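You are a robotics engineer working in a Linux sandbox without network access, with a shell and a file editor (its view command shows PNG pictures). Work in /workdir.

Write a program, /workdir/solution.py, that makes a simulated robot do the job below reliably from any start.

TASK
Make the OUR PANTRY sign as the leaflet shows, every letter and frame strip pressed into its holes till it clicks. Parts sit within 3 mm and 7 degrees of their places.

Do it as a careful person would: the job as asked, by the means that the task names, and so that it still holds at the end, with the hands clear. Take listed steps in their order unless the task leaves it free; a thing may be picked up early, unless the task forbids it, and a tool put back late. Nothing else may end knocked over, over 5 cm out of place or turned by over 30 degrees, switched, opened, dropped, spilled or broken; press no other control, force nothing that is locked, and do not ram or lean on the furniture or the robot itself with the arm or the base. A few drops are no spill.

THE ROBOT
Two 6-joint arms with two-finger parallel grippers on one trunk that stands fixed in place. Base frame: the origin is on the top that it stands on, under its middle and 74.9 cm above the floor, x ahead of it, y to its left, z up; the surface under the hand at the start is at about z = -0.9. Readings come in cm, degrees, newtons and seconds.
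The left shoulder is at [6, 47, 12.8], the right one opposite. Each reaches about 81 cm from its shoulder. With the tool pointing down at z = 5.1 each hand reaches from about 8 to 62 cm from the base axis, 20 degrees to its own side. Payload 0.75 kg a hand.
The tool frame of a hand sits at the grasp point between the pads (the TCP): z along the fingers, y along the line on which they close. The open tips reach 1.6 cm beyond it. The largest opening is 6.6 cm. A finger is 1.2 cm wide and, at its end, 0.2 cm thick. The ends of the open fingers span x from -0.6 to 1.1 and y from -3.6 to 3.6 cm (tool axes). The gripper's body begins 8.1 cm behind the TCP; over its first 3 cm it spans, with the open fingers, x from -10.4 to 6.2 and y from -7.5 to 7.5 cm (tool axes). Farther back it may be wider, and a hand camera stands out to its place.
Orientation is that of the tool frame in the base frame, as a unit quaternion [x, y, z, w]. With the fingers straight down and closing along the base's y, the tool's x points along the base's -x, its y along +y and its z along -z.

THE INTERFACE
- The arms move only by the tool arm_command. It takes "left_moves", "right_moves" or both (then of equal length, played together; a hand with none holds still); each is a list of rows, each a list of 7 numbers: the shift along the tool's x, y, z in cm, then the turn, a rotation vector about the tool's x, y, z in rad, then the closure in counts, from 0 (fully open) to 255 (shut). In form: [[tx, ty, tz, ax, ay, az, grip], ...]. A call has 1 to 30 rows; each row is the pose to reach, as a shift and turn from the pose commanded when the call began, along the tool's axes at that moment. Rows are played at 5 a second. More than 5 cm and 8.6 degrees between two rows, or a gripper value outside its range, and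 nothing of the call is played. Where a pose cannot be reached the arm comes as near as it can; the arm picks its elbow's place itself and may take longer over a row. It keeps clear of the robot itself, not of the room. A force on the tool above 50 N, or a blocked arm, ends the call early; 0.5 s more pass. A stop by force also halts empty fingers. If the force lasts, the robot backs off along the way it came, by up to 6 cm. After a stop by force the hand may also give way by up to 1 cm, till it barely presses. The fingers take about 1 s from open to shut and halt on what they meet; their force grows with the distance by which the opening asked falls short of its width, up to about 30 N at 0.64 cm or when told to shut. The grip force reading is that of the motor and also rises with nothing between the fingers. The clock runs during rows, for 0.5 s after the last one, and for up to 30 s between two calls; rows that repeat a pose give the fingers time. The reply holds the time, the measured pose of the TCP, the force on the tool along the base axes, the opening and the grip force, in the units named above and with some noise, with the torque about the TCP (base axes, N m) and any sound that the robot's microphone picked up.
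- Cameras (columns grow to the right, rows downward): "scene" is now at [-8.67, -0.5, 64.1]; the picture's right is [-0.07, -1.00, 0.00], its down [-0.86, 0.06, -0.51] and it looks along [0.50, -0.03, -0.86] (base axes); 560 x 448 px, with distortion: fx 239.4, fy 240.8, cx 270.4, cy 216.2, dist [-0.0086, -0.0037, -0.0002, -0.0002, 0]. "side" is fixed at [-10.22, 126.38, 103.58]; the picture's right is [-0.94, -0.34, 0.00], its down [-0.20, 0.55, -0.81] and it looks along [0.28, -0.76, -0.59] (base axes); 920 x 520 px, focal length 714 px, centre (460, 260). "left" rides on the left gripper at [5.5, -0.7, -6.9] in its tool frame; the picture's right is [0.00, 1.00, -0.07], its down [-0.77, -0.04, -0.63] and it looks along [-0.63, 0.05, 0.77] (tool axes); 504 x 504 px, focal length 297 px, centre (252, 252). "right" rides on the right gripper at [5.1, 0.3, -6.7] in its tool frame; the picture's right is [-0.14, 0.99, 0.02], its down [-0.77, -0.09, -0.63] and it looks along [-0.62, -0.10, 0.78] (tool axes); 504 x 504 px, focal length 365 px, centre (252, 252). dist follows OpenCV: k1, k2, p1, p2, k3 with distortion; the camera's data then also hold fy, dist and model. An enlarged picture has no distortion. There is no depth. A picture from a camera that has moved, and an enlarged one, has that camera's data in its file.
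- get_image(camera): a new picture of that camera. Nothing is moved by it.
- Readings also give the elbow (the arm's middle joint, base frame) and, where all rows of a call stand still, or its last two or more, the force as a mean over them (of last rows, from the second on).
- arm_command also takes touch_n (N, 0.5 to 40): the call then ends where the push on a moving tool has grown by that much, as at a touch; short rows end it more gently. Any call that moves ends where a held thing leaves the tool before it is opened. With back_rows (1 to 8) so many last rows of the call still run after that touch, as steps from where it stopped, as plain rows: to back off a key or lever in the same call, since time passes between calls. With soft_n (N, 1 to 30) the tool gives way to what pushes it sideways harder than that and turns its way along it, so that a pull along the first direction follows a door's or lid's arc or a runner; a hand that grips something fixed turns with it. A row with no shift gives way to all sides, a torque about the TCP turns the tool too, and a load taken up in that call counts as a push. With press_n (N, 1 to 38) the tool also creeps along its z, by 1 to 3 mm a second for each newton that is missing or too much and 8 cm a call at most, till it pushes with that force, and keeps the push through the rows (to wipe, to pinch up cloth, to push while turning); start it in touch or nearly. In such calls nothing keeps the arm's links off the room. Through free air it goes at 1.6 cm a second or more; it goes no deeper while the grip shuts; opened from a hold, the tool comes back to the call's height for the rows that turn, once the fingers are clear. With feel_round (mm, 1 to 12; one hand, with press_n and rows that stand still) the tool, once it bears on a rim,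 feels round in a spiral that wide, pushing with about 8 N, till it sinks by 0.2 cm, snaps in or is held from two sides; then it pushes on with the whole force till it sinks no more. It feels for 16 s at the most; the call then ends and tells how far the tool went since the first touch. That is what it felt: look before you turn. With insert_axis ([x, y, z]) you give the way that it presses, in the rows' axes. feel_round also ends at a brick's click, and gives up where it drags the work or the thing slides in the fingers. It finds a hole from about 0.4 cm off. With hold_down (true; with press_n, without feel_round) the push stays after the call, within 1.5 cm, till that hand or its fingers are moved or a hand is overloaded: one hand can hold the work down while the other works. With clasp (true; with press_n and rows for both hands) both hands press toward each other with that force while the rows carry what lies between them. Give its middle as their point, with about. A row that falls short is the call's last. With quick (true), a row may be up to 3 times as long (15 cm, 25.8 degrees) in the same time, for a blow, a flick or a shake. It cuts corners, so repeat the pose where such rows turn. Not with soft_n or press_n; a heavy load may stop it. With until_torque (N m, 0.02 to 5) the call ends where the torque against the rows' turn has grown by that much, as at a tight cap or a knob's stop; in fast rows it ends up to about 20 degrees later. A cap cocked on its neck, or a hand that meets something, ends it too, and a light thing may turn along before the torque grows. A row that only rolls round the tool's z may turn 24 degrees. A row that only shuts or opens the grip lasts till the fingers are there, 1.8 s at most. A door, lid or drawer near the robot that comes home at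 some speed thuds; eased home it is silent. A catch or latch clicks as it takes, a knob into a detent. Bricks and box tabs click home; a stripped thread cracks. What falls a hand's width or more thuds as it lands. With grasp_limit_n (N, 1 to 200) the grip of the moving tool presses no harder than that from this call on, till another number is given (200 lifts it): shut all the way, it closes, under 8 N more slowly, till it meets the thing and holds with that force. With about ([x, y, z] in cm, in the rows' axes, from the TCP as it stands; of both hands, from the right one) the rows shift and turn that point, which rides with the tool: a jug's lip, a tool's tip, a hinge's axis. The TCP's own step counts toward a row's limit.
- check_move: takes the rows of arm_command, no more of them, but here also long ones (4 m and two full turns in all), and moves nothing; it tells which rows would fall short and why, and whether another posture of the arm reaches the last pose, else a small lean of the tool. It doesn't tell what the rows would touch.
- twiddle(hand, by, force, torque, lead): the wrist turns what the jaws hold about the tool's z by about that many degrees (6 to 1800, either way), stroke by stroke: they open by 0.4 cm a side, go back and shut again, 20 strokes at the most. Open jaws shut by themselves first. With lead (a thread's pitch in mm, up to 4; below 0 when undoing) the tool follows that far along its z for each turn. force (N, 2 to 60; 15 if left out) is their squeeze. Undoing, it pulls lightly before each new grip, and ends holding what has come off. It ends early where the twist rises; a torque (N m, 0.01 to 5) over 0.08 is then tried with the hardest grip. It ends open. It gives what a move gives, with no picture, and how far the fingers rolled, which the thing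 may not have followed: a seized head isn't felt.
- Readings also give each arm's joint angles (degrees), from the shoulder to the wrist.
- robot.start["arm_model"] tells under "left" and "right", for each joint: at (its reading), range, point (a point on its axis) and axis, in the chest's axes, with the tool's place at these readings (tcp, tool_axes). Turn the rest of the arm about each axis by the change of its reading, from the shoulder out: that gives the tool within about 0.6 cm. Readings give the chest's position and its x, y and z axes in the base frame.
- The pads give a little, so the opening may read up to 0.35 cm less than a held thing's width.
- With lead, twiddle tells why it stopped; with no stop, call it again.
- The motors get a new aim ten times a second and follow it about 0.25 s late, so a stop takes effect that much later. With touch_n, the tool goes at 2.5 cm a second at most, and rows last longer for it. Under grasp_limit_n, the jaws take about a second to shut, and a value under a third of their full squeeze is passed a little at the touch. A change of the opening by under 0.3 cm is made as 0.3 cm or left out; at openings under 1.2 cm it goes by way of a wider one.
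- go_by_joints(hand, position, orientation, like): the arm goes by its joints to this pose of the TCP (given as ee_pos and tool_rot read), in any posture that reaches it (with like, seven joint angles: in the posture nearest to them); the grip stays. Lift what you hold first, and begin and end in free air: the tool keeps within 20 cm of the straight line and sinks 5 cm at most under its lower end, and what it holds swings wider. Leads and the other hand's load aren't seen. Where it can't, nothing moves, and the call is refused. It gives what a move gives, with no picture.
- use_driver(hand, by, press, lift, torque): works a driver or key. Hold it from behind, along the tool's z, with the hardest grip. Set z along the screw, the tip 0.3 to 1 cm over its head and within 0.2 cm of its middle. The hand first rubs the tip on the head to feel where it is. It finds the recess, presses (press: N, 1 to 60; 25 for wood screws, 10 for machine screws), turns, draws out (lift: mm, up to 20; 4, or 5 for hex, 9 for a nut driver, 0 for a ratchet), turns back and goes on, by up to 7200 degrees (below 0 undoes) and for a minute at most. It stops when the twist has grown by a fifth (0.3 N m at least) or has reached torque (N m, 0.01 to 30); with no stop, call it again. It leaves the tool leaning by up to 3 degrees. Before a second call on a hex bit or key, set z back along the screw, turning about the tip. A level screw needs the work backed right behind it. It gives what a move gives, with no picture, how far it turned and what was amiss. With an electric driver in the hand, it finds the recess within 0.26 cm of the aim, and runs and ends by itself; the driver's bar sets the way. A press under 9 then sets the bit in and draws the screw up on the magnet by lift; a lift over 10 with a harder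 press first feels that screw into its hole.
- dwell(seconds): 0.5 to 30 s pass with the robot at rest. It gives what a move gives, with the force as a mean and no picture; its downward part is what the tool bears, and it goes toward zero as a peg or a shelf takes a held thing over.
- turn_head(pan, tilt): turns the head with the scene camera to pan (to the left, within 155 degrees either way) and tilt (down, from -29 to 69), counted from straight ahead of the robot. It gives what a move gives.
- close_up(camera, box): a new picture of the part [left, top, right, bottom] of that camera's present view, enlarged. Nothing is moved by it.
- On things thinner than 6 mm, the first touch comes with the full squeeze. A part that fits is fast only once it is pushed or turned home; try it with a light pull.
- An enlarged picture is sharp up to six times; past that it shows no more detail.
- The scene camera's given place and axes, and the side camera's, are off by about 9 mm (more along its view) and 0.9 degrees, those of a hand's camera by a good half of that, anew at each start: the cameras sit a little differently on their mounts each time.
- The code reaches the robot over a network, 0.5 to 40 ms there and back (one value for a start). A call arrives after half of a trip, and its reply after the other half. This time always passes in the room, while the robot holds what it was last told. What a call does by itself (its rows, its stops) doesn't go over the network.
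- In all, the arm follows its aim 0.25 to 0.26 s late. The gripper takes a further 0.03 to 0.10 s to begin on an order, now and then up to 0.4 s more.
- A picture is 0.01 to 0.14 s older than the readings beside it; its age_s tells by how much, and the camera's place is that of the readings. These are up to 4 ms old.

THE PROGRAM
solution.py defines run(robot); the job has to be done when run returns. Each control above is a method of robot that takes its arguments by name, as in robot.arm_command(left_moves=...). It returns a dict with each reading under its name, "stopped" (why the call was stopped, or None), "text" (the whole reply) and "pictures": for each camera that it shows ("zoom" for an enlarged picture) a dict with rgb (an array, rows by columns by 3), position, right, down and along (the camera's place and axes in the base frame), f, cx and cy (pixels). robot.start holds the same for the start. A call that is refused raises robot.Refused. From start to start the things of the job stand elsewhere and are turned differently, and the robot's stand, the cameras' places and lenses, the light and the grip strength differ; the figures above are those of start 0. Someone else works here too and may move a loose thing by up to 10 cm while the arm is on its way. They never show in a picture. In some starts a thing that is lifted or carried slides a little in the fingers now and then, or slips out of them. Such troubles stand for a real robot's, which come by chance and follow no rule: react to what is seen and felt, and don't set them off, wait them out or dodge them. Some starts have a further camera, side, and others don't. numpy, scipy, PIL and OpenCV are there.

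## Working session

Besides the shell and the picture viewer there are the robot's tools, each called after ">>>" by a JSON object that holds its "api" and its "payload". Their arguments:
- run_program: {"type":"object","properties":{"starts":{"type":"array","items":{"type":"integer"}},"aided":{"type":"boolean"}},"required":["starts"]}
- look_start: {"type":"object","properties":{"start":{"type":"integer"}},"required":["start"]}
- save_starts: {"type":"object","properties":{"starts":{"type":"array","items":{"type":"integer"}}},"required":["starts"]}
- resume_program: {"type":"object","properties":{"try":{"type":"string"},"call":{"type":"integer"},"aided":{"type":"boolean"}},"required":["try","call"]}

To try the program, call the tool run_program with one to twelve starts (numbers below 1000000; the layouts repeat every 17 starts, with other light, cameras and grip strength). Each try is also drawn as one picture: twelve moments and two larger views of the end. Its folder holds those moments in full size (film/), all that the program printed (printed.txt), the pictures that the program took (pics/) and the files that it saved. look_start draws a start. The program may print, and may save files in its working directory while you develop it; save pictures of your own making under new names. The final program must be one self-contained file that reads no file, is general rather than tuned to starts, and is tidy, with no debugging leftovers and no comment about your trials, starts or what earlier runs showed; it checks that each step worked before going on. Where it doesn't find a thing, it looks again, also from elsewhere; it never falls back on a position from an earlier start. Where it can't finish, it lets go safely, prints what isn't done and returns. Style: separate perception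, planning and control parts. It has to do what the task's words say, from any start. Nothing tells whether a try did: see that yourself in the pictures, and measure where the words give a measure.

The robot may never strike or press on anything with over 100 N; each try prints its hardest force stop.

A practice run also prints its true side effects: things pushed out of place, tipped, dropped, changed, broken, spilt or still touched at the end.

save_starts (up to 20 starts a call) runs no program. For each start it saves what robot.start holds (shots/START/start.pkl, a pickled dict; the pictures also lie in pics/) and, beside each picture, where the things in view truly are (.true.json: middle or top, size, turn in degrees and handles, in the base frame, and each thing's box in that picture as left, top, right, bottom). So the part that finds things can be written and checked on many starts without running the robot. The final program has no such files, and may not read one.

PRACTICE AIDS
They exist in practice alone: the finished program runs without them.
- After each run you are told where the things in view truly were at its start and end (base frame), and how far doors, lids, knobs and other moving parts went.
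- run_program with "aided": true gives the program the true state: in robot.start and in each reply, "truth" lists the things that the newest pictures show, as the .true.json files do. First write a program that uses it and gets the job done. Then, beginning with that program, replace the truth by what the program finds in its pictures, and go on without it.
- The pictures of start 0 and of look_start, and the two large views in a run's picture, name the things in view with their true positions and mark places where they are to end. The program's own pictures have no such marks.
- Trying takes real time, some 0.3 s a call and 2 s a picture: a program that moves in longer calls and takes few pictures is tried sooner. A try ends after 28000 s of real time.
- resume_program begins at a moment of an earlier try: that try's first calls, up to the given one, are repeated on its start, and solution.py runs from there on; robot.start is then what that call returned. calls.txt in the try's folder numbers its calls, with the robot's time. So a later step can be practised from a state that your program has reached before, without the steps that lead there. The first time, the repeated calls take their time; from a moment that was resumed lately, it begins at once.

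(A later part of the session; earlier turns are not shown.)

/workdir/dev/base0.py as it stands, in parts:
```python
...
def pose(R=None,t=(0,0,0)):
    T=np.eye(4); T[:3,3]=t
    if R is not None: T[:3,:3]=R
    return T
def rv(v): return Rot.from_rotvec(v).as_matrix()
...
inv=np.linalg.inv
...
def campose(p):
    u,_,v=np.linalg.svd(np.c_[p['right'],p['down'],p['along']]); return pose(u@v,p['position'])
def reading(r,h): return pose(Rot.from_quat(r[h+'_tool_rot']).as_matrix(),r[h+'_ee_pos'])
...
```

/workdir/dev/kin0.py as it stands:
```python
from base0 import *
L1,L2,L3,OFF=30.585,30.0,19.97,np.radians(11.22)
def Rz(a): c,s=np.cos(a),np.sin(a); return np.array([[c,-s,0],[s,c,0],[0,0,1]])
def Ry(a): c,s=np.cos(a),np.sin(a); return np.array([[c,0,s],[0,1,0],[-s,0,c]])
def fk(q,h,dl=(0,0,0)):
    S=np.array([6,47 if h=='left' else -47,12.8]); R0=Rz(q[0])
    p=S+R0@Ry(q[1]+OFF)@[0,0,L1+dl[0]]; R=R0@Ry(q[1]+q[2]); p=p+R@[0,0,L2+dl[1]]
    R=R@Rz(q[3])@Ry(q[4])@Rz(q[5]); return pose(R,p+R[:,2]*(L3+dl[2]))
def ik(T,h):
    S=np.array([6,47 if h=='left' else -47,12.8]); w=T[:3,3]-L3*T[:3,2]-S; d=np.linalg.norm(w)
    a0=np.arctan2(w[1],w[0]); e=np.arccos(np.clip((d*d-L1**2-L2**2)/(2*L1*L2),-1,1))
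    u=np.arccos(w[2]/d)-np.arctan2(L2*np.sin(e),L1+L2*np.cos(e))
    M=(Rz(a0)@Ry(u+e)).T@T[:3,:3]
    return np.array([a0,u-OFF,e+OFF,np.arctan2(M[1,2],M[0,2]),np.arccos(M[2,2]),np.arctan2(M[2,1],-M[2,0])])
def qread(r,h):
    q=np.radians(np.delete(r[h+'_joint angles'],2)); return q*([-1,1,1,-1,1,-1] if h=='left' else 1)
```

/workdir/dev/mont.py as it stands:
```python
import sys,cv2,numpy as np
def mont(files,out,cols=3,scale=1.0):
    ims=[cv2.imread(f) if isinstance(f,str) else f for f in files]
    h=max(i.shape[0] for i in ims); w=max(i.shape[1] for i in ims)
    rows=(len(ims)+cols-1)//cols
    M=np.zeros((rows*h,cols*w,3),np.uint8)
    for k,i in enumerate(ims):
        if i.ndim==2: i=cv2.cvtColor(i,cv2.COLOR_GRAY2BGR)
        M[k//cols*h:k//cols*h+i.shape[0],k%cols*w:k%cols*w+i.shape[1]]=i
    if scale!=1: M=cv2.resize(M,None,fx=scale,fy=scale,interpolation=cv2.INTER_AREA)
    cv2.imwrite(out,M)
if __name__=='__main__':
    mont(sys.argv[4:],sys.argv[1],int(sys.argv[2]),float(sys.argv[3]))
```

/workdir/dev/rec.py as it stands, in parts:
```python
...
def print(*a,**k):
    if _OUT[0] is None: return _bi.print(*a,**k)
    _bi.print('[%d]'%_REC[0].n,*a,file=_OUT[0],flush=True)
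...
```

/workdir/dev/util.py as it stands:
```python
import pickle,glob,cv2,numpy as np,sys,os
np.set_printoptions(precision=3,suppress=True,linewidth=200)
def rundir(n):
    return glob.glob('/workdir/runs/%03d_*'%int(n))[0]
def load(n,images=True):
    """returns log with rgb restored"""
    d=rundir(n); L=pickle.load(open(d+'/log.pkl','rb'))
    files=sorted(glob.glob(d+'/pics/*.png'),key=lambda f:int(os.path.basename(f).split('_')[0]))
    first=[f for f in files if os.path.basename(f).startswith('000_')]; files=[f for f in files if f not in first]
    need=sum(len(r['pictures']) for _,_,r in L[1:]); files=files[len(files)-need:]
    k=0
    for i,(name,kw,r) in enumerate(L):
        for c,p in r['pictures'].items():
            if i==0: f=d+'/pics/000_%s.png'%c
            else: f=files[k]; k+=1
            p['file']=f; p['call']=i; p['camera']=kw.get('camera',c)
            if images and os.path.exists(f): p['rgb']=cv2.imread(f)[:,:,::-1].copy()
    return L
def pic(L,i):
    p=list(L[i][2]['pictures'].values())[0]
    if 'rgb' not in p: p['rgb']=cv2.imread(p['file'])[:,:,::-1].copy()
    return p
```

>>> {"api": "run_program", "payload": {"starts": [5], "aided": true}}

```text
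start 5: the program ran to its end; ended at 73 s after 57 calls; force stops 0; side effects: none; picture: runs/006_start5/film.png
truly, at the start (base frame, cm): sign board middle [30.2, -0.5, 0.2], turned 90.0 degrees; o-shaped letter middle [33.9, 32.9, 1.3], turned 93.0 degrees; u-shaped letter middle [25.3, 38.4, 1.3], turned -87.0 degrees; r-shaped letter middle [42.1, 33.4, 1.3], turned -87.0 degrees; p-shaped letter middle [33.5, 38.9, 1.3], turned -87.0 degrees; a-shaped letter middle [25.9, 26.5, 1.3], turned -87.0 degrees; n-shaped letter middle [41.7, 39.4, 1.3], turned 93.0 degrees; t-shaped letter middle [34.2, 27.0, 1.3], turned -87.0 degrees; r-shaped letter middle [25.6, 32.4, 1.3], turned -87.0 degrees; y-shaped letter middle [42.4, 27.5, 1.3], turned -87.0 degrees; long frame strip middle [33.9, -22.8, 1.5], turned 177.0 degrees; long frame strip middle [33.4, -31.7, 1.5], turned 177.0 degrees; short frame strip middle [33.7, -27.3, 1.5], turned 87.0 degrees; short frame strip middle [33.2, -36.1, 1.5], turned 87.0 degrees; letter board middle [33.8, 32.9, 0.3], turned -87.0 degrees; pantry sign leaflet middle [62.2, 0.9, 12.8], turned -92.0 degrees
truly, at the end (base frame, cm): sign board middle [30.2, -0.5, 0.2], turned 90.0 degrees; o-shaped letter middle [33.9, 32.9, 1.3], turned 93.0 degrees; u-shaped letter middle [25.3, 38.4, 1.3], turned -87.0 degrees; r-shaped letter middle [42.1, 33.4, 1.3], turned -87.0 degrees; p-shaped letter middle [33.5, 38.9, 1.3], turned -87.0 degrees; a-shaped letter middle [25.9, 26.5, 1.3], turned -87.0 degrees; n-shaped letter middle [41.7, 39.4, 1.3], turned 93.0 degrees; t-shaped letter middle [34.2, 27.0, 1.3], turned -87.0 degrees; r-shaped letter middle [25.6, 32.4, 1.3], turned -87.0 degrees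; y-shaped letter middle [42.4, 27.5, 1.3], turned -87.0 degrees; long frame strip middle [33.9, -22.8, 1.5], turned 177.0 degrees; long frame strip middle [33.4, -31.7, 1.5], turned 177.0 degrees; short frame strip middle [33.7, -27.3, 1.5], turned 87.0 degrees; short frame strip middle [33.2, -36.1, 1.5], turned 87.0 degrees; letter board middle [33.8, 32.9, 0.3], turned -87.0 degrees; frame board middle [33.6, -29.5, 0.3], turned -93.0 degrees
```

```bash
cd /workdir; cat runs/006*/log.txt | cut -d' ' -f2- | tr -s ' '
```

```text
jump 4.8 pos [-0.27 0.22 -0.75] err [-0.27 0.22 -0.75] dq [-0.05 0.51 0.64 -0.2 0.16 0.05] F [-3.12, 5.73, -1.19] [-0.16, -0.05, 0.0]
dwell 8.3 pos [-0.27 0.22 -0.75] err [-0.27 0.22 -0.75] dq [-0.05 0.51 0.64 -0.2 0.16 0.05] F [-3.2, 5.94, -1.21] [-0.13, -0.04, 0.01]
ax0 0.1 9.2 pos [-0.28 0.23 -0.68] err [-0.38 0.23 -0.68] dq [-0.15 0.41 0.69 -0.2 0.2 -0.05] F None [-0.11, -0.03, -0.03]
ax0 0.2 10.2 pos [-0.16 0.25 -0.71] err [-0.36 0.25 -0.71] dq [-0.16 0.42 0.74 -0.2 0.14 -0.06] F None [-0.12, 0.01, 0.03]
ax0 0.3 11.1 pos [-0.05 0.25 -0.73] err [-0.35 0.25 -0.73] dq [-0.17 0.42 0.79 -0.2 0.09 -0.07] F None [-0.13, -0.02, 0.05]
ax0 0.5 12.0 pos [ 0.15 0.25 -0.76] err [-0.35 0.25 -0.76] dq [-0.18 0.43 0.81 -0.2 0.07 -0.08] F None [-0.14, 0.04, 0.02]
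ax0 0.8 12.9 pos [ 0.41 0.2 -0.69] err [-0.39 0.2 -0.69] dq [-0.2 0.44 0.58 -0.2 0.29 -0.1 ] F None [-0.12, -0.04, 0.06]
ax0 1.2 13.9 pos [ 0.81 0.14 -0.64] err [-0.39 0.14 -0.64] dq [-0.22 0.54 0.42 -0.2 0.34 -0.12] F None [-0.08, -0.02, 0.03]
ax0 1.1 14.8 pos [ 0.81 0.14 -0.64] err [-0.29 0.14 -0.64] dq [-0.11 0.64 0.26 -0.2 0.4 -0.01] F None [0.04, 0.09, 0.02]
ax0 1.0 15.7 pos [ 0.81 0.14 -0.64] err [-0.19 0.14 -0.64] dq [-0.01 0.74 0.1 -0.2 0.46 0.09] F None [0.08, 0.09, 0.0]
ax0 0.8 16.6 pos [ 0.79 0.16 -0.84] err [-0.01 0.16 -0.84] dq [ 0.2 0.94 0.08 -0.2 0.29 0.3 ] F None [0.08, 0.08, -0.02]
ax0 0.5 17.6 pos [ 0.52 0.2 -1.05] err [ 0.02 0.2 -1.05] dq [ 0.22 1.23 0.01 -0.2 0.37 0.32] F None [0.05, 0.11, -0.05]
ax0 0.0 18.5 pos [-0.09 0.19 -1.45] err [-0.09 0.19 -1.45] dq [ 0.15 1.71 0.04 -0.2 0.46 0.25] F None [0.09, 0.09, 0.0]
ax1 0.1 19.4 pos [-0.06 0.18 -1.54] err [-0.06 0.08 -1.54] dq [ 0.1 1.89 0.05 -0.2 0.07 0.1 ] F None [0.05, 0.08, 0.02]
ax1 0.2 20.3 pos [-0.06 0.18 -1.53] err [-0.06 -0.02 -1.53] dq [ 0.04 2.06 -0.24 -0.2 0.18 0.04] F None [0.02, 0.07, -0.01]
ax1 0.3 21.2 pos [-0.09 0.26 -1.62] err [-0.09 -0.04 -1.62] dq [-0.02 2.04 -0.13 -0.2 0.08 -0.02] F None [0.09, 0.07, 0.01]
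ax1 0.5 22.2 pos [-0.2 0.46 -1.6 ] err [-0.2 -0.04 -1.6 ] dq [-0.13 2. 0. -0.2 0.1 -0.13] F None [0.08, 0.12, 0.02]
ax1 0.8 23.1 pos [-0.13 0.65 -1.56] err [-0.13 -0.15 -1.56] dq [-0.2 2.23 -0.44 -0.2 0.31 -0.1 ] F None [0.08, 0.05, 0.04]
ax1 1.2 24.0 pos [-0.14 1.15 -1.54] err [-0.14 -0.05 -1.54] dq [-0.13 2.03 -0.25 -0.2 0.22 -0.03] F None [0.08, 0.11, 0.0]
ax1 1.1 24.9 pos [-0.14 1.15 -1.54] err [-0.14 0.05 -1.54] dq [-0.08 1.85 0.03 -0.2 0.12 0.02] F None [0.09, 0.14, 0.01]
ax1 1.0 25.9 pos [-0.14 1.15 -1.54] err [-0.14 0.15 -1.54] dq [-0.02 1.68 0.3 -0.2 0.02 0.08] F None [0.09, 0.08, 0.06]
ax1 0.8 26.8 pos [-0.15 1.16 -1.54] err [-0.15 0.36 -1.54] dq [ 0.1 1.33 0.86 -0.2 -0.09 0.2 ] F None [-0.13, -0.02, -0.02]
ax1 0.5 27.7 pos [-0.09 0.9 -1.17] err [-0.09 0.4 -1.17] dq [ 0.17 0.8 0.9 -0.2 -0.1 0.27] F None [-0.11, 0.01, 0.01]
ax1 0.0 28.6 pos [-0.22 0.27 -0.7 ] err [-0.22 0.27 -0.7 ] dq [-0.05 0.31 0.84 -0.2 -0.14 0.05] F None [-0.17, -0.03, -0.03]
ax2 0.1 29.6 pos [-0.2 0.24 -0.65] err [-0.2 0.24 -0.75] dq [-0.05 0.34 0.87 -0.2 -0.21 0.05] F None [-0.09, -0.02, -0.03]
ax2 0.2 30.5 pos [-0.19 0.22 -0.49] err [-0.19 0.22 -0.69] dq [-0.05 0.48 0.6 -0.2 0.02 0.05] F None [-0.1, 0.0, 0.02]
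ax2 0.3 31.4 pos [-0.19 0.22 -0.49] err [-0.19 0.22 -0.79] dq [-0.05 0.52 0.74 -0.2 -0.15 0.05] F None [-0.16, -0.06, 0.02]
ax2 0.5 32.3 pos [-0.22 0.28 -0.44] err [-0.22 0.28 -0.94] dq [-0.05 0.59 0.91 -0.2 -0.2 0.05] F None [-0.13, 0.01, 0.03]
ax2 0.8 33.2 pos [-0.24 0.3 -0.26] err [-0.24 0.3 -1.06] dq [-0.05 0.7 1.02 -0.2 -0.22 0.05] F None [-0.15, -0.04, 0.0]
ax2 1.2 34.2 pos [-0.26 0.38 -0.06] err [-0.26 0.38 -1.26] dq [-0.05 0.83 1.18 -0.2 -0.21 0.05] F None [-0.14, 0.0, 0.02]
ax2 1.1 35.1 pos [-0.21 0.29 0.02] err [-0.21 0.29 -1.08] dq [-0.05 0.8 0.94 -0.2 -0.04 0.05] F None [-0.12, 0.0, 0.01]
ax2 1.0 36.0 pos [-0.21 0.29 0.02] err [-0.21 0.29 -0.98] dq [-0.05 0.76 0.8 -0.2 0.14 0.05] F None [0.05, 0.05, 0.0]
ax2 0.8 36.9 pos [-0.16 0.17 0.01] err [-0.16 0.17 -0.79] dq [-0.05 0.7 0.42 -0.2 0.08 0.05] F None [0.03, 0.1, 0.02]
ax2 0.5 37.9 pos [-0.12 0.12 -0.07] err [-0.12 0.12 -0.57] dq [-0.05 0.59 0.21 -0.2 0.2 0.05] F None [0.06, 0.14, -0.01]
ax2 0.0 38.8 pos [-0.08 0.04 -0.33] err [-0.08 0.04 -0.33] dq [-0.05 0.41 0.04 -0.2 0.16 0.05] F None [0.05, 0.1, 0.02]
roll 0.5 39.7 pos [-0.04 0.06 -0.33] err [-0.04 0.06 -0.33] dq [-0.05 0.41 0.04 -0. 0.16 -0.15] F None [0.04, 0.05, 0.04]
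roll 1.0 40.6 pos [-0.05 0.05 -0.33] err [-0.05 0.05 -0.33] dq [-0.05 0.41 0.04 -0.1 0.16 -0.25] F None [-0.05, -0.1, 0.0]
roll 2.0 41.6 pos [-0.03 0.07 -0.34] err [-0.03 0.07 -0.34] dq [-0.05 0.41 0.04 -0. 0.16 -0.15] F None [0.02, 0.07, 0.04]
roll 3.0 42.5 pos [-0.04 0.06 -0.34] err [-0.04 0.06 -0.34] dq [-0.05 0.41 0.04 -0. 0.16 -0.25] F None [-0.05, -0.09, -0.04]
roll 2.5 43.4 pos [-0.05 0.09 -0.53] err [-0.05 0.09 -0.53] dq [-0.05 0.61 0.04 -0. 0.16 0.25] F None [-0.01, -0.07, -0.01]
roll 2.0 44.3 pos [-0.01 0.1 -0.53] err [-0.01 0.1 -0.53] dq [-0.05 0.61 0.04 0.1 0.16 0.15] F None [-0.05, 0.05, 0.05]
roll 1.0 45.2 pos [-0.03 0.05 -0.53] err [-0.03 0.05 -0.53] dq [-0.05 0.61 0.04 -0. -0.04 0.05] F None [-0.06, 0.02, 0.0]
roll 0.0 46.2 pos [-0.07 0.09 -0.54] err [-0.07 0.09 -0.54] dq [-0.05 0.61 0.04 -0.1 0.16 0.35] F None [-0.03, -0.1, -0.08]
dither 49.3 pos [-0.05 0.28 -0.89] err [-0.05 0.28 -0.89] dq [ 0.05 0.81 0.44 -0. 0.26 0.15] F None [-0.09, -0.07, -0.03]
dither 53.4 pos [-0.02 0.27 -0.96] err [-0.02 0.27 -0.96] dq [ 0.25 1.01 0.34 -0.2 0.26 0.25] F None [0.12, 0.05, -0.03]
dither 59.9 pos [-0.13 0.08 -1.04] err [-0.13 0.08 -1.04] dq [-0.05 1.11 0.24 -0.1 -0.04 0.15] F None [0.13, 0.03, 0.0]
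dither 65.5 pos [-0.19 0.17 -1.16] err [-0.19 0.17 -1.16] dq [-0.05 1.21 0.34 -0.1 0.26 0.05] F None [-0.01, -0.04, 0.04]
40 66.4 5.61 0.1
80 67.3 4.49 0.0
120 68.2 3.5 0.1
160 69.2 2.52 0.1
200 70.1 1.39 0.0
230 71.0 0.61 0.0
255 71.9 0.0 15.9
0 73.5 6.6 0.0
```

```bash
cd /workdir/dev; cat > m6.py <<'EOF'
from util import *
from kin0 import *
def jac(q,h):
    T=fk(q,h); J=np.zeros((6,6))
    for i in range(6):
        d=q.copy(); d[i]+=1e-5; U=fk(d,h); J[:3,i]=(U[:3,3]-T[:3,3])/1e-5/100; J[3:,i]=Rot.from_matrix(U[:3,:3]@T[:3,:3].T).as_rotvec()/1e-5
    return J
for n,h in ((6,'left'),(4,'left'),(4,'right')):
    L=load(n,False); cmd=None; D=[]; prev=None
    for i,(name,kw,r) in enumerate(L):
        if name=='go_by_joints' and kw['hand']==h: cmd=pose(Rot.from_quat(kw['orientation']).as_matrix(),kw['position'])
        elif name=='arm_command' and h+'_moves' in kw:
            w=kw[h+'_moves'][-1]; cmd=cmd@pose(rv(w[3:6]),w[:3])
        else: continue
        if n==4 and h=='left' and i>70: 
            if i in(72,74,76,77,79,93): print(i,np.array(r[h+'_ee_pos'])-cmd[:3,3],[l for l in r['text'].split('\n') if 'short' in l or 'reach' in l])
            continue
        q=qread(r,h); e=q-ik(cmd,h); tau=jac(q,h).T@np.r_[r.get(h+'_mean force',r[h+'_force']),r[h+'_moment']]
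        T=fk(q,h); tz=Rz(-q[0])@T[:3,2]
        if prev is not None: D.append(np.r_[np.degrees(e),tau,np.degrees(q-prev),np.sin(q[1]+OFF),np.sin(q[1]+q[2]),tz[0],jac(q,h)[2]])
        prev=q
    D=np.array(D); print(n,h)
    for j in range(6):
        A=np.c_[D[:,j],np.ones(len(D))] if n==6 else np.c_[D[:,j],D[:,21+j]]
        c=np.linalg.lstsq(A,D[:,6+j],rcond=1e-6)[0]; s='  j%d K(Nm/deg),c'%j,c,'sd %.2f'%(A@c-D[:,6+j]).std()
        if n==4:
            ok=abs(D[:,12+j])>1; A=np.c_[np.sign(D[ok,12+j]),D[ok,21+j],np.ones(ok.sum())]; c=np.linalg.lstsq(A,D[ok,j],rcond=1e-6)[0]; s+=('fric,grav,const',c,'sd %.3f'%(A@c-D[ok,j]).std())
        print(*s)
EOF
python3 m6.py
```

```text
6 left
  j0 K(Nm/deg),c [-0.321  0.022] sd 0.26
  j1 K(Nm/deg),c [0.069 0.114] sd 0.56
  j2 K(Nm/deg),c [ 3.081 -0.8  ] sd 0.88
  j3 K(Nm/deg),c [0.445 0.052] sd 0.11
  j4 K(Nm/deg),c [-1.126  0.285] sd 0.90
  j5 K(Nm/deg),c [ 0.095 -0.008] sd 0.03
72 [-1.597  0.235 -0.715] ['left hand out of reach, approached as far as the arm can: row 4 (row 4: joint 5 at its end (1 is at the shoulder); short by 1.6 cm and 0.0 degrees)']
74 [-10.367   1.525  -0.845] ['left hand out of reach, approached as far as the arm can: row 1 (row 1: joint 5 at its end (1 is at the shoulder); short by 2.0 cm and 0.0 degrees)']
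76 [-10.37   1.43  -0.65] []
77 [-10.26   1.51  -0.3 ] []
79 [-9.1   0.6  -0.56] ["left hand out of reach, approached as far as the arm can: row 4 (row 4: the arm would meet the robot's body; short by 1.3 cm and 0.0 degrees)"]
93 [-9.77  0.98 -0.75] []
4 left
  j0 K(Nm/deg),c [-0.173  0.   ] sd 0.23 fric,grav,const [-0.066  0.     0.002] sd 0.098
  j1 K(Nm/deg),c [-0.11 -0.42] sd 0.84 fric,grav,const [-0.716 -1.583  0.366] sd 0.428
  j2 K(Nm/deg),c [2.285 3.621] sd 1.21 fric,grav,const [-0.471 -0.737  0.315] sd 0.455
  j3 K(Nm/deg),c [ 0.211 -1.595] sd 0.10 fric,grav,const [-0.117 -1.942  0.023] sd 0.127
  j4 K(Nm/deg),c [ -2.253 -17.633] sd 1.09 fric,grav,const [-0.203 -2.747  0.052] sd 0.272
  j5 K(Nm/deg),c [0.024 0.   ] sd 0.02 fric,grav,const [-0.226  0.     0.031] sd 0.140
4 right
  j0 K(Nm/deg),c [0.301 0.   ] sd 0.18 fric,grav,const [-0.131  0.     0.012] sd 0.061
  j1 K(Nm/deg),c [0.386 0.564] sd 0.63 fric,grav,const [-0.644 -3.987 -0.928] sd 0.286
  j2 K(Nm/deg),c [2.734 4.552] sd 0.94 fric,grav,const [-0.429  1.115  0.783] sd 0.241
  j3 K(Nm/deg),c [-0.055 -1.785] sd 0.07 fric,grav,const [-0.115 -2.545 -0.02 ] sd 0.195
  j4 K(Nm/deg),c [ 0.156 27.937] sd 0.79 fric,grav,const [-0.049 -3.126  0.069] sd 0.194
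  j5 K(Nm/deg),c [0.015 0.   ] sd 0.02 fric,grav,const [-0.2    0.    -0.083] sd 0.161
```

```bash
cd /workdir/dev; cat > m7.py <<'EOF'
from util import *
from kin0 import *
h='left';L=load(6,False); D=[]
for i,(name,kw,r) in enumerate(L):
    if name=='go_by_joints' and kw['hand']==h: cmd=pose(Rot.from_quat(kw['orientation']).as_matrix(),kw['position'])
    elif name=='arm_command' and h+'_moves' in kw:
        w=kw[h+'_moves'][-1]; cmd=cmd@pose(rv(w[3:6]),w[:3])
    else: continue
    q=qread(r,h); e=q-ik(cmd,h); D.append(np.r_[np.degrees(e),Rz(-q[0])@r[h+'_force'],Rz(-q[0])@r[h+'_moment']])
D=np.array(D); print(np.degrees(q), r['left_elbow'],r['left_ee_pos'])
A=np.c_[D[:,:6],np.ones(len(D))]; c=np.linalg.lstsq(A,D[:,6:],rcond=None)[0]; print(c.T,(A@c-D[:,6:]).std(0))
print(D[8:24].round(2))
EOF
python3 m7.py
```

```text
[-62.4  25.9  76.4  -0.   79.3 -42.3] [14.48, 30.59, 37.2] [27.85, 5.14, 10.82]
[[10.985  4.621 -8.051 -6.366 -5.883 -2.105 -1.816]
 [ 0.618 -0.172 -0.016  0.73   0.081 -0.891  0.337]
 [ 4.057 -1.664 -3.742 -3.159 -2.003 -1.287  2.482]
 [-0.019  0.005  0.014  0.238  0.05   0.031 -0.008]
 [ 0.137  0.027 -0.144 -0.232  0.025  0.056 -0.022]
 [-0.064  0.008  0.008 -0.018 -0.001 -0.067 -0.007]] [1.871 0.578 0.731 0.038 0.08  0.025]
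[[-0.11  0.64  0.26 -0.2   0.4  -0.01 -2.34 -0.32  0.4  -0.06  0.08  0.02]
 [-0.01  0.74  0.1  -0.2   0.46  0.09  0.03 -0.36  1.1  -0.04  0.11  0.  ]
 [ 0.2   0.94  0.08 -0.2   0.29  0.3   3.84 -0.28  1.7  -0.03  0.11 -0.02]
 [ 0.22  1.23  0.01 -0.2   0.37  0.32  4.73  0.97  0.3  -0.07  0.1  -0.05]
 [ 0.15  1.71  0.04 -0.2   0.46  0.25  8.33  0.36  0.7  -0.04  0.12  0.  ]
 [ 0.1   1.89  0.05 -0.2   0.07  0.1   8.67 -0.28  0.1  -0.05  0.08  0.02]
 [ 0.04  2.06 -0.24 -0.2   0.18  0.04  8.11 -1.34  0.1  -0.05  0.05 -0.01]
 [-0.02  2.04 -0.13 -0.2   0.08 -0.02  8.16 -1.25  0.5  -0.02  0.11  0.01]
 [-0.13  2.    0.   -0.2   0.1  -0.13  7.76  1.22 -0.4  -0.07  0.13  0.02]
 [-0.2   2.23 -0.44 -0.2   0.31 -0.1   7.93  0.67 -1.5  -0.01  0.09  0.04]
 [-0.13  2.03 -0.25 -0.2   0.22 -0.03  8.64  0.02 -0.4  -0.06  0.12  0.  ]
 [-0.08  1.85  0.03 -0.2   0.12  0.02  8.61 -0.87  0.3  -0.08  0.15  0.01]
 [-0.02  1.68  0.3  -0.2   0.02  0.08  5.85 -0.3  -0.9  -0.03  0.12  0.06]
 [ 0.1   1.33  0.86 -0.2  -0.09  0.2   0.12 -0.41 -2.9  -0.04 -0.12 -0.02]
 [ 0.17  0.8   0.9  -0.2  -0.1   0.27 -4.15  0.51 -1.8  -0.06 -0.09  0.01]
 [-0.05  0.31  0.84 -0.2  -0.14  0.05 -6.35 -0.06 -0.3  -0.05 -0.16 -0.03]]
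```

```bash
cd /workdir/dev
cat > m8.py <<'EOF'
from util import *
from kin0 import *
from mont import mont
L=load(4); ims=[]
for i in (54,58,60,145,149,152):
    p=pic(L,i); h=p['camera']; r=L[i-1][2]; M=inv(reading(r,h))@campose(p); g=r[h+'_finger_gap']; print(i,h,g,M[:3,3])
    for sg in(-1,1):
        X=np.array([[1.1,sg*g/2,1.6],[-.6,sg*g/2,1.6]]); d=(X-M[:3,3])@M[:3,:3]; uv=d[:,:2]/d[:,2:]*p['f']+251.5
        c=uv.mean(0).astype(int)+[sg*20,10]; im=(255*(p['rgb'][:,:,::-1]/255)**.5).astype(np.uint8)
        im=cv2.resize(im[c[1]-60:c[1]+60,c[0]-60:c[0]+60],None,fx=3,fy=3,interpolation=cv2.INTER_CUBIC)
        for u in uv: cv2.circle(im,tuple(((u-c+60.5)*3).astype(int).tolist()),3,(0,0,255),-1)
        if i not in (58,149): ims.append(im)
mont(ims,'a.jpg',4)
EOF
python3 m8.py
```

```text
54 left 6.59 [ 5.261 -0.528 -6.43 ]
58 left 3.51 [ 5.243 -0.552 -6.442]Traceback (most recent call last):
  File "/workdir/dev/m8.py", line 6, in <module>
    p=pic(L,i); h=p['camera']; r=L[i-1][2]; M=inv(reading(r,h))@campose(p); g=r[h+'_finger_gap']; print(i,h,g,M[:3,3])
  File "/workdir/dev/util.py", line 20, in pic
    p=list(L[i][2]['pictures'].values())[0]
      ~~~~~~~~~~~~~~~~~~~~~~~~~~~~~~~~~~^^^
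IndexError: list index out of range
```

View /workdir/dev/a.jpg

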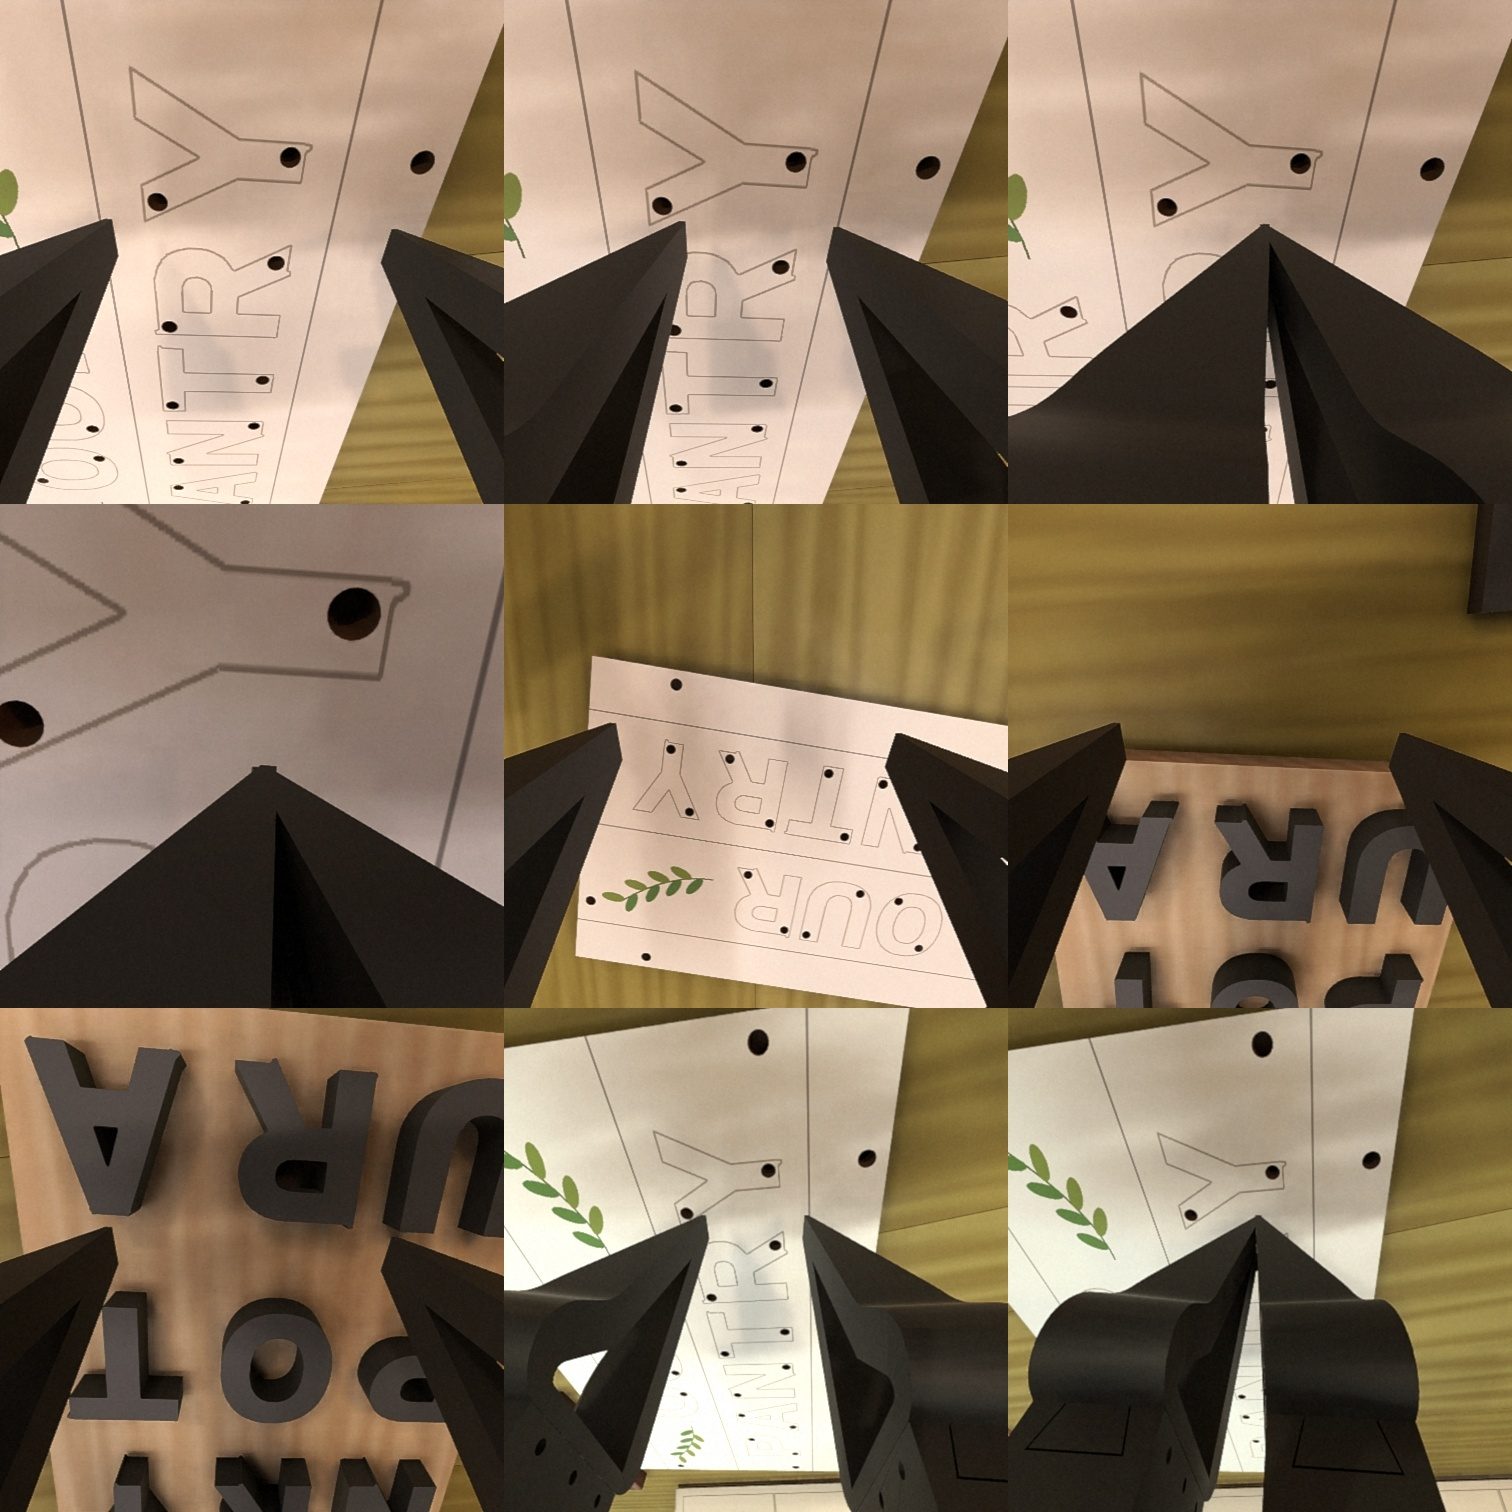

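```bash
cd /workdir/dev; rm -f a.jpg; sed -i 's/(54,58,60,145,149,152)/(54,58,61,145,149,152)/' m8.py; python3 m8.py
```

```text
54 left 6.59 [ 5.261 -0.528 -6.43 ]
58 left 3.51 [ 5.243 -0.552 -6.442]
61 left 1.91 [ 5.233 -0.551 -6.452]
145 right 6.59 [ 5.515  0.66  -6.934]
149 right 3.51 [ 5.507  0.645 -6.905]
152 right 1.91 [ 5.498  0.656 -6.916]
```

View /workdir/dev/a.jpg

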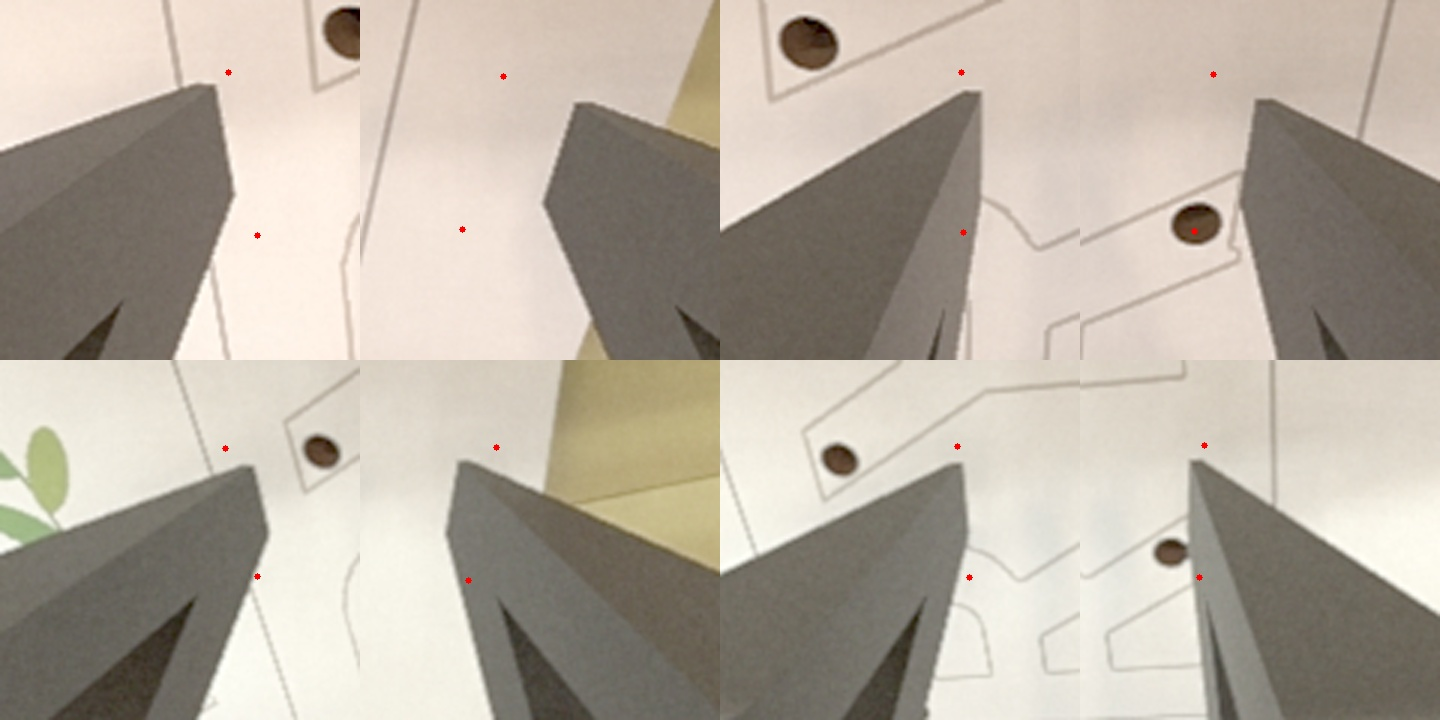

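```bash
cd /workdir/dev; cat > m9.py <<'EOF'
from util import *
from kin0 import *
from scipy.optimize import least_squares
def ex(x): return pose(rv(x[3:6]),x[:3])
def pr(p,M,X): d=(X-M[:3,3])@M[:3,:3]; return d[:,:2]/d[:,2:]*p['f']+251.5
def model(v,g):
    x1,x2,z,t,ax,ay,bx,by,y0=v; P=[];Tn=[]
    for sg in(-1,1):
        a=np.array([x1,t,z]); b=np.array([x1,0,z]); c=np.array([x2,0,z])
        for u,w,n in ((a+2.5*np.array([ax,ay,-1]),a,14),(a,b,1),(b,c,8),(c,c+3.5*np.array([bx,by,-1]),14)):
            s=(np.arange(n)+1)/(n+1); P.append((u+s[:,None]*(w-u)+[0,g/2+y0,0])*[1,sg,1]); Tn.append(np.tile((w-u)*[1,sg,1]*sg,(n,1)))
    return np.vstack(P),np.vstack(Tn)
def search(p,M,v,g,rng):
    P,Tn=model(v,g); uv=pr(p,M,P); d=pr(p,M,P+1e-3*Tn)-uv; d/=np.linalg.norm(d,axis=1)[:,None]; n=np.c_[-d[:,1],d[:,0]]
    s=np.arange(-rng,rng+.1,.5); Q=(uv[:,None]+s[None,:,None]*n[:,None]).astype(np.float32)
    S=cv2.remap(p['g'],Q[...,0],Q[...,1],cv2.INTER_LINEAR); G=np.gradient(S,axis=1); j=G[:,1:-1].argmax(1)+1; i=np.arange(len(j))
    o=s[j]+.25*(G[i,j-1]-G[i,j+1])/(G[i,j-1]-2*G[i,j]+G[i,j+1]-1e-9)
    ok=(G[i,j]>3)&(uv>rng).all(1)&(uv<503-rng).all(1)&(abs(o)<rng)
    return uv+o[:,None]*n,n*ok[:,None]
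L=load(4); V=[];Ms=[]
for k,(ids,c) in enumerate((((54,56,58,61),[-.23,-.1,1.05]),((145,147,149,152),[.11,.28,-1.03]))):
    for i in ids:
        p=pic(L,i); h=p['camera']; r=L[i-1][2]; V.append((k,p,r[h+'_finger_gap']))
    Ms.append([inv(reading(r,h))@campose(p),np.r_[c,0,0,0]])
v=np.array([.8,-.2,1.6,.15,.3,.45,-.3,0,0])
def solve(rngs):
    global v
    for _,p,_ in V: p['g']=cv2.GaussianBlur(p['rgb'].astype(np.float32).mean(2),(0,0),.7)
    for rng in rngs:
        E=[search(p,Ms[k][0]@ex(Ms[k][1]),v,g,rng) for k,p,g in V]
        def f(x):
            X=x[9:].reshape(-1,6)
            return np.concatenate([((pr(p,Ms[k][0]@ex(X[k]),model(x[:9],g)[0])-e)*n).sum(1)/(rng/8) for (k,p,g),(e,n) in zip(V,E)]+[(X/[.3,.3,.7,.007,.007,.007]).ravel()])
        r=least_squares(f,np.r_[v,np.ravel([m[1] for m in Ms])],loss='soft_l1',max_nfev=8,x_scale='jac'); v=r.x[:9]
        for m,x in zip(Ms,r.x[9:].reshape(-1,6)): m[1]=x
    print(v,np.median(abs(r.fun))*rng/8)
solve((20,10,5,3)); print([m[1] for m in Ms])
for s in range(0,20):
    d=pickle.load(open(f'../shots/{s}/start.pkl','rb'))
    for h in('left','right'):
        p=d['pictures'][h]; M=inv(reading(d,h))@campose(p); g=cv2.GaussianBlur(np.log(p['rgb'].astype(np.float32).mean(2)+20),(0,0),2)
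        P,Tn=model(v,6.6); uv=pr(p,M,P); t=pr(p,M,P+1e-3*Tn)-uv; t/=np.linalg.norm(t,axis=1)[:,None]; n=np.c_[-t[:,1],t[:,0]]
        C=np.mgrid[-.8:.81:.08,-.8:.81:.08,-1.6:1.61:.15].reshape(3,-1).T; D=((P-M[:3,3])@M[:3,:3])[None]-C[:,None]; U=(D[...,:2]/D[...,2:]*p['f']+251.5)
        sm=lambda U:cv2.remap(g,U[...,0].astype(np.float32),U[...,1].astype(np.float32),cv2.INTER_LINEAR,borderMode=cv2.BORDER_REPLICATE)
        sc=np.minimum(sm(U+2*n)-sm(U-2*n),.5).sum(1); V.append((len(Ms),p,6.6)); Ms.append([M,np.r_[C[sc.argmax()],0,0,0]])
solve((5,3)); X=np.array([m[1] for m in Ms]); print(X.mean(0),X.std(0),abs(X).max(0)); Q=np.array([(m[0]@ex(m[1]))[:3,3] for m in Ms]); print(Q.mean(0),Q.std(0),Q.min(0),Q.max(0)); print(np.array([m[0][:3,3] for m in Ms]).std(0))
EOF
time python3 m9.py
```

```text
[ 1.115  0.125  1.365  0.152  0.192  0.461 -0.357  0.099 -0.016] 0.12175583664802372
[array([-0.327, -0.146,  0.775,  0.   ,  0.01 , -0.013]), array([ 0.136,  0.155, -1.275,  0.003, -0.009,  0.006])]
[ 1.116  0.121  1.362  0.154  0.193  0.461 -0.358  0.098 -0.015] 0.1482457110130132
[ 0.11  -0.059 -0.317 -0.    -0.    -0.001] [0.323 0.306 0.68  0.002 0.002 0.007] [0.736 0.728 1.428 0.004 0.01  0.015]
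[ 5.287  0.152 -6.931] [0.525 0.64  0.689] [ 3.819 -0.847 -8.132] [ 6.201  1.454 -5.506]
[0.323 0.469 0.195]
real	0m20.954s
user	0m23.325s
sys	0m0.443s
```

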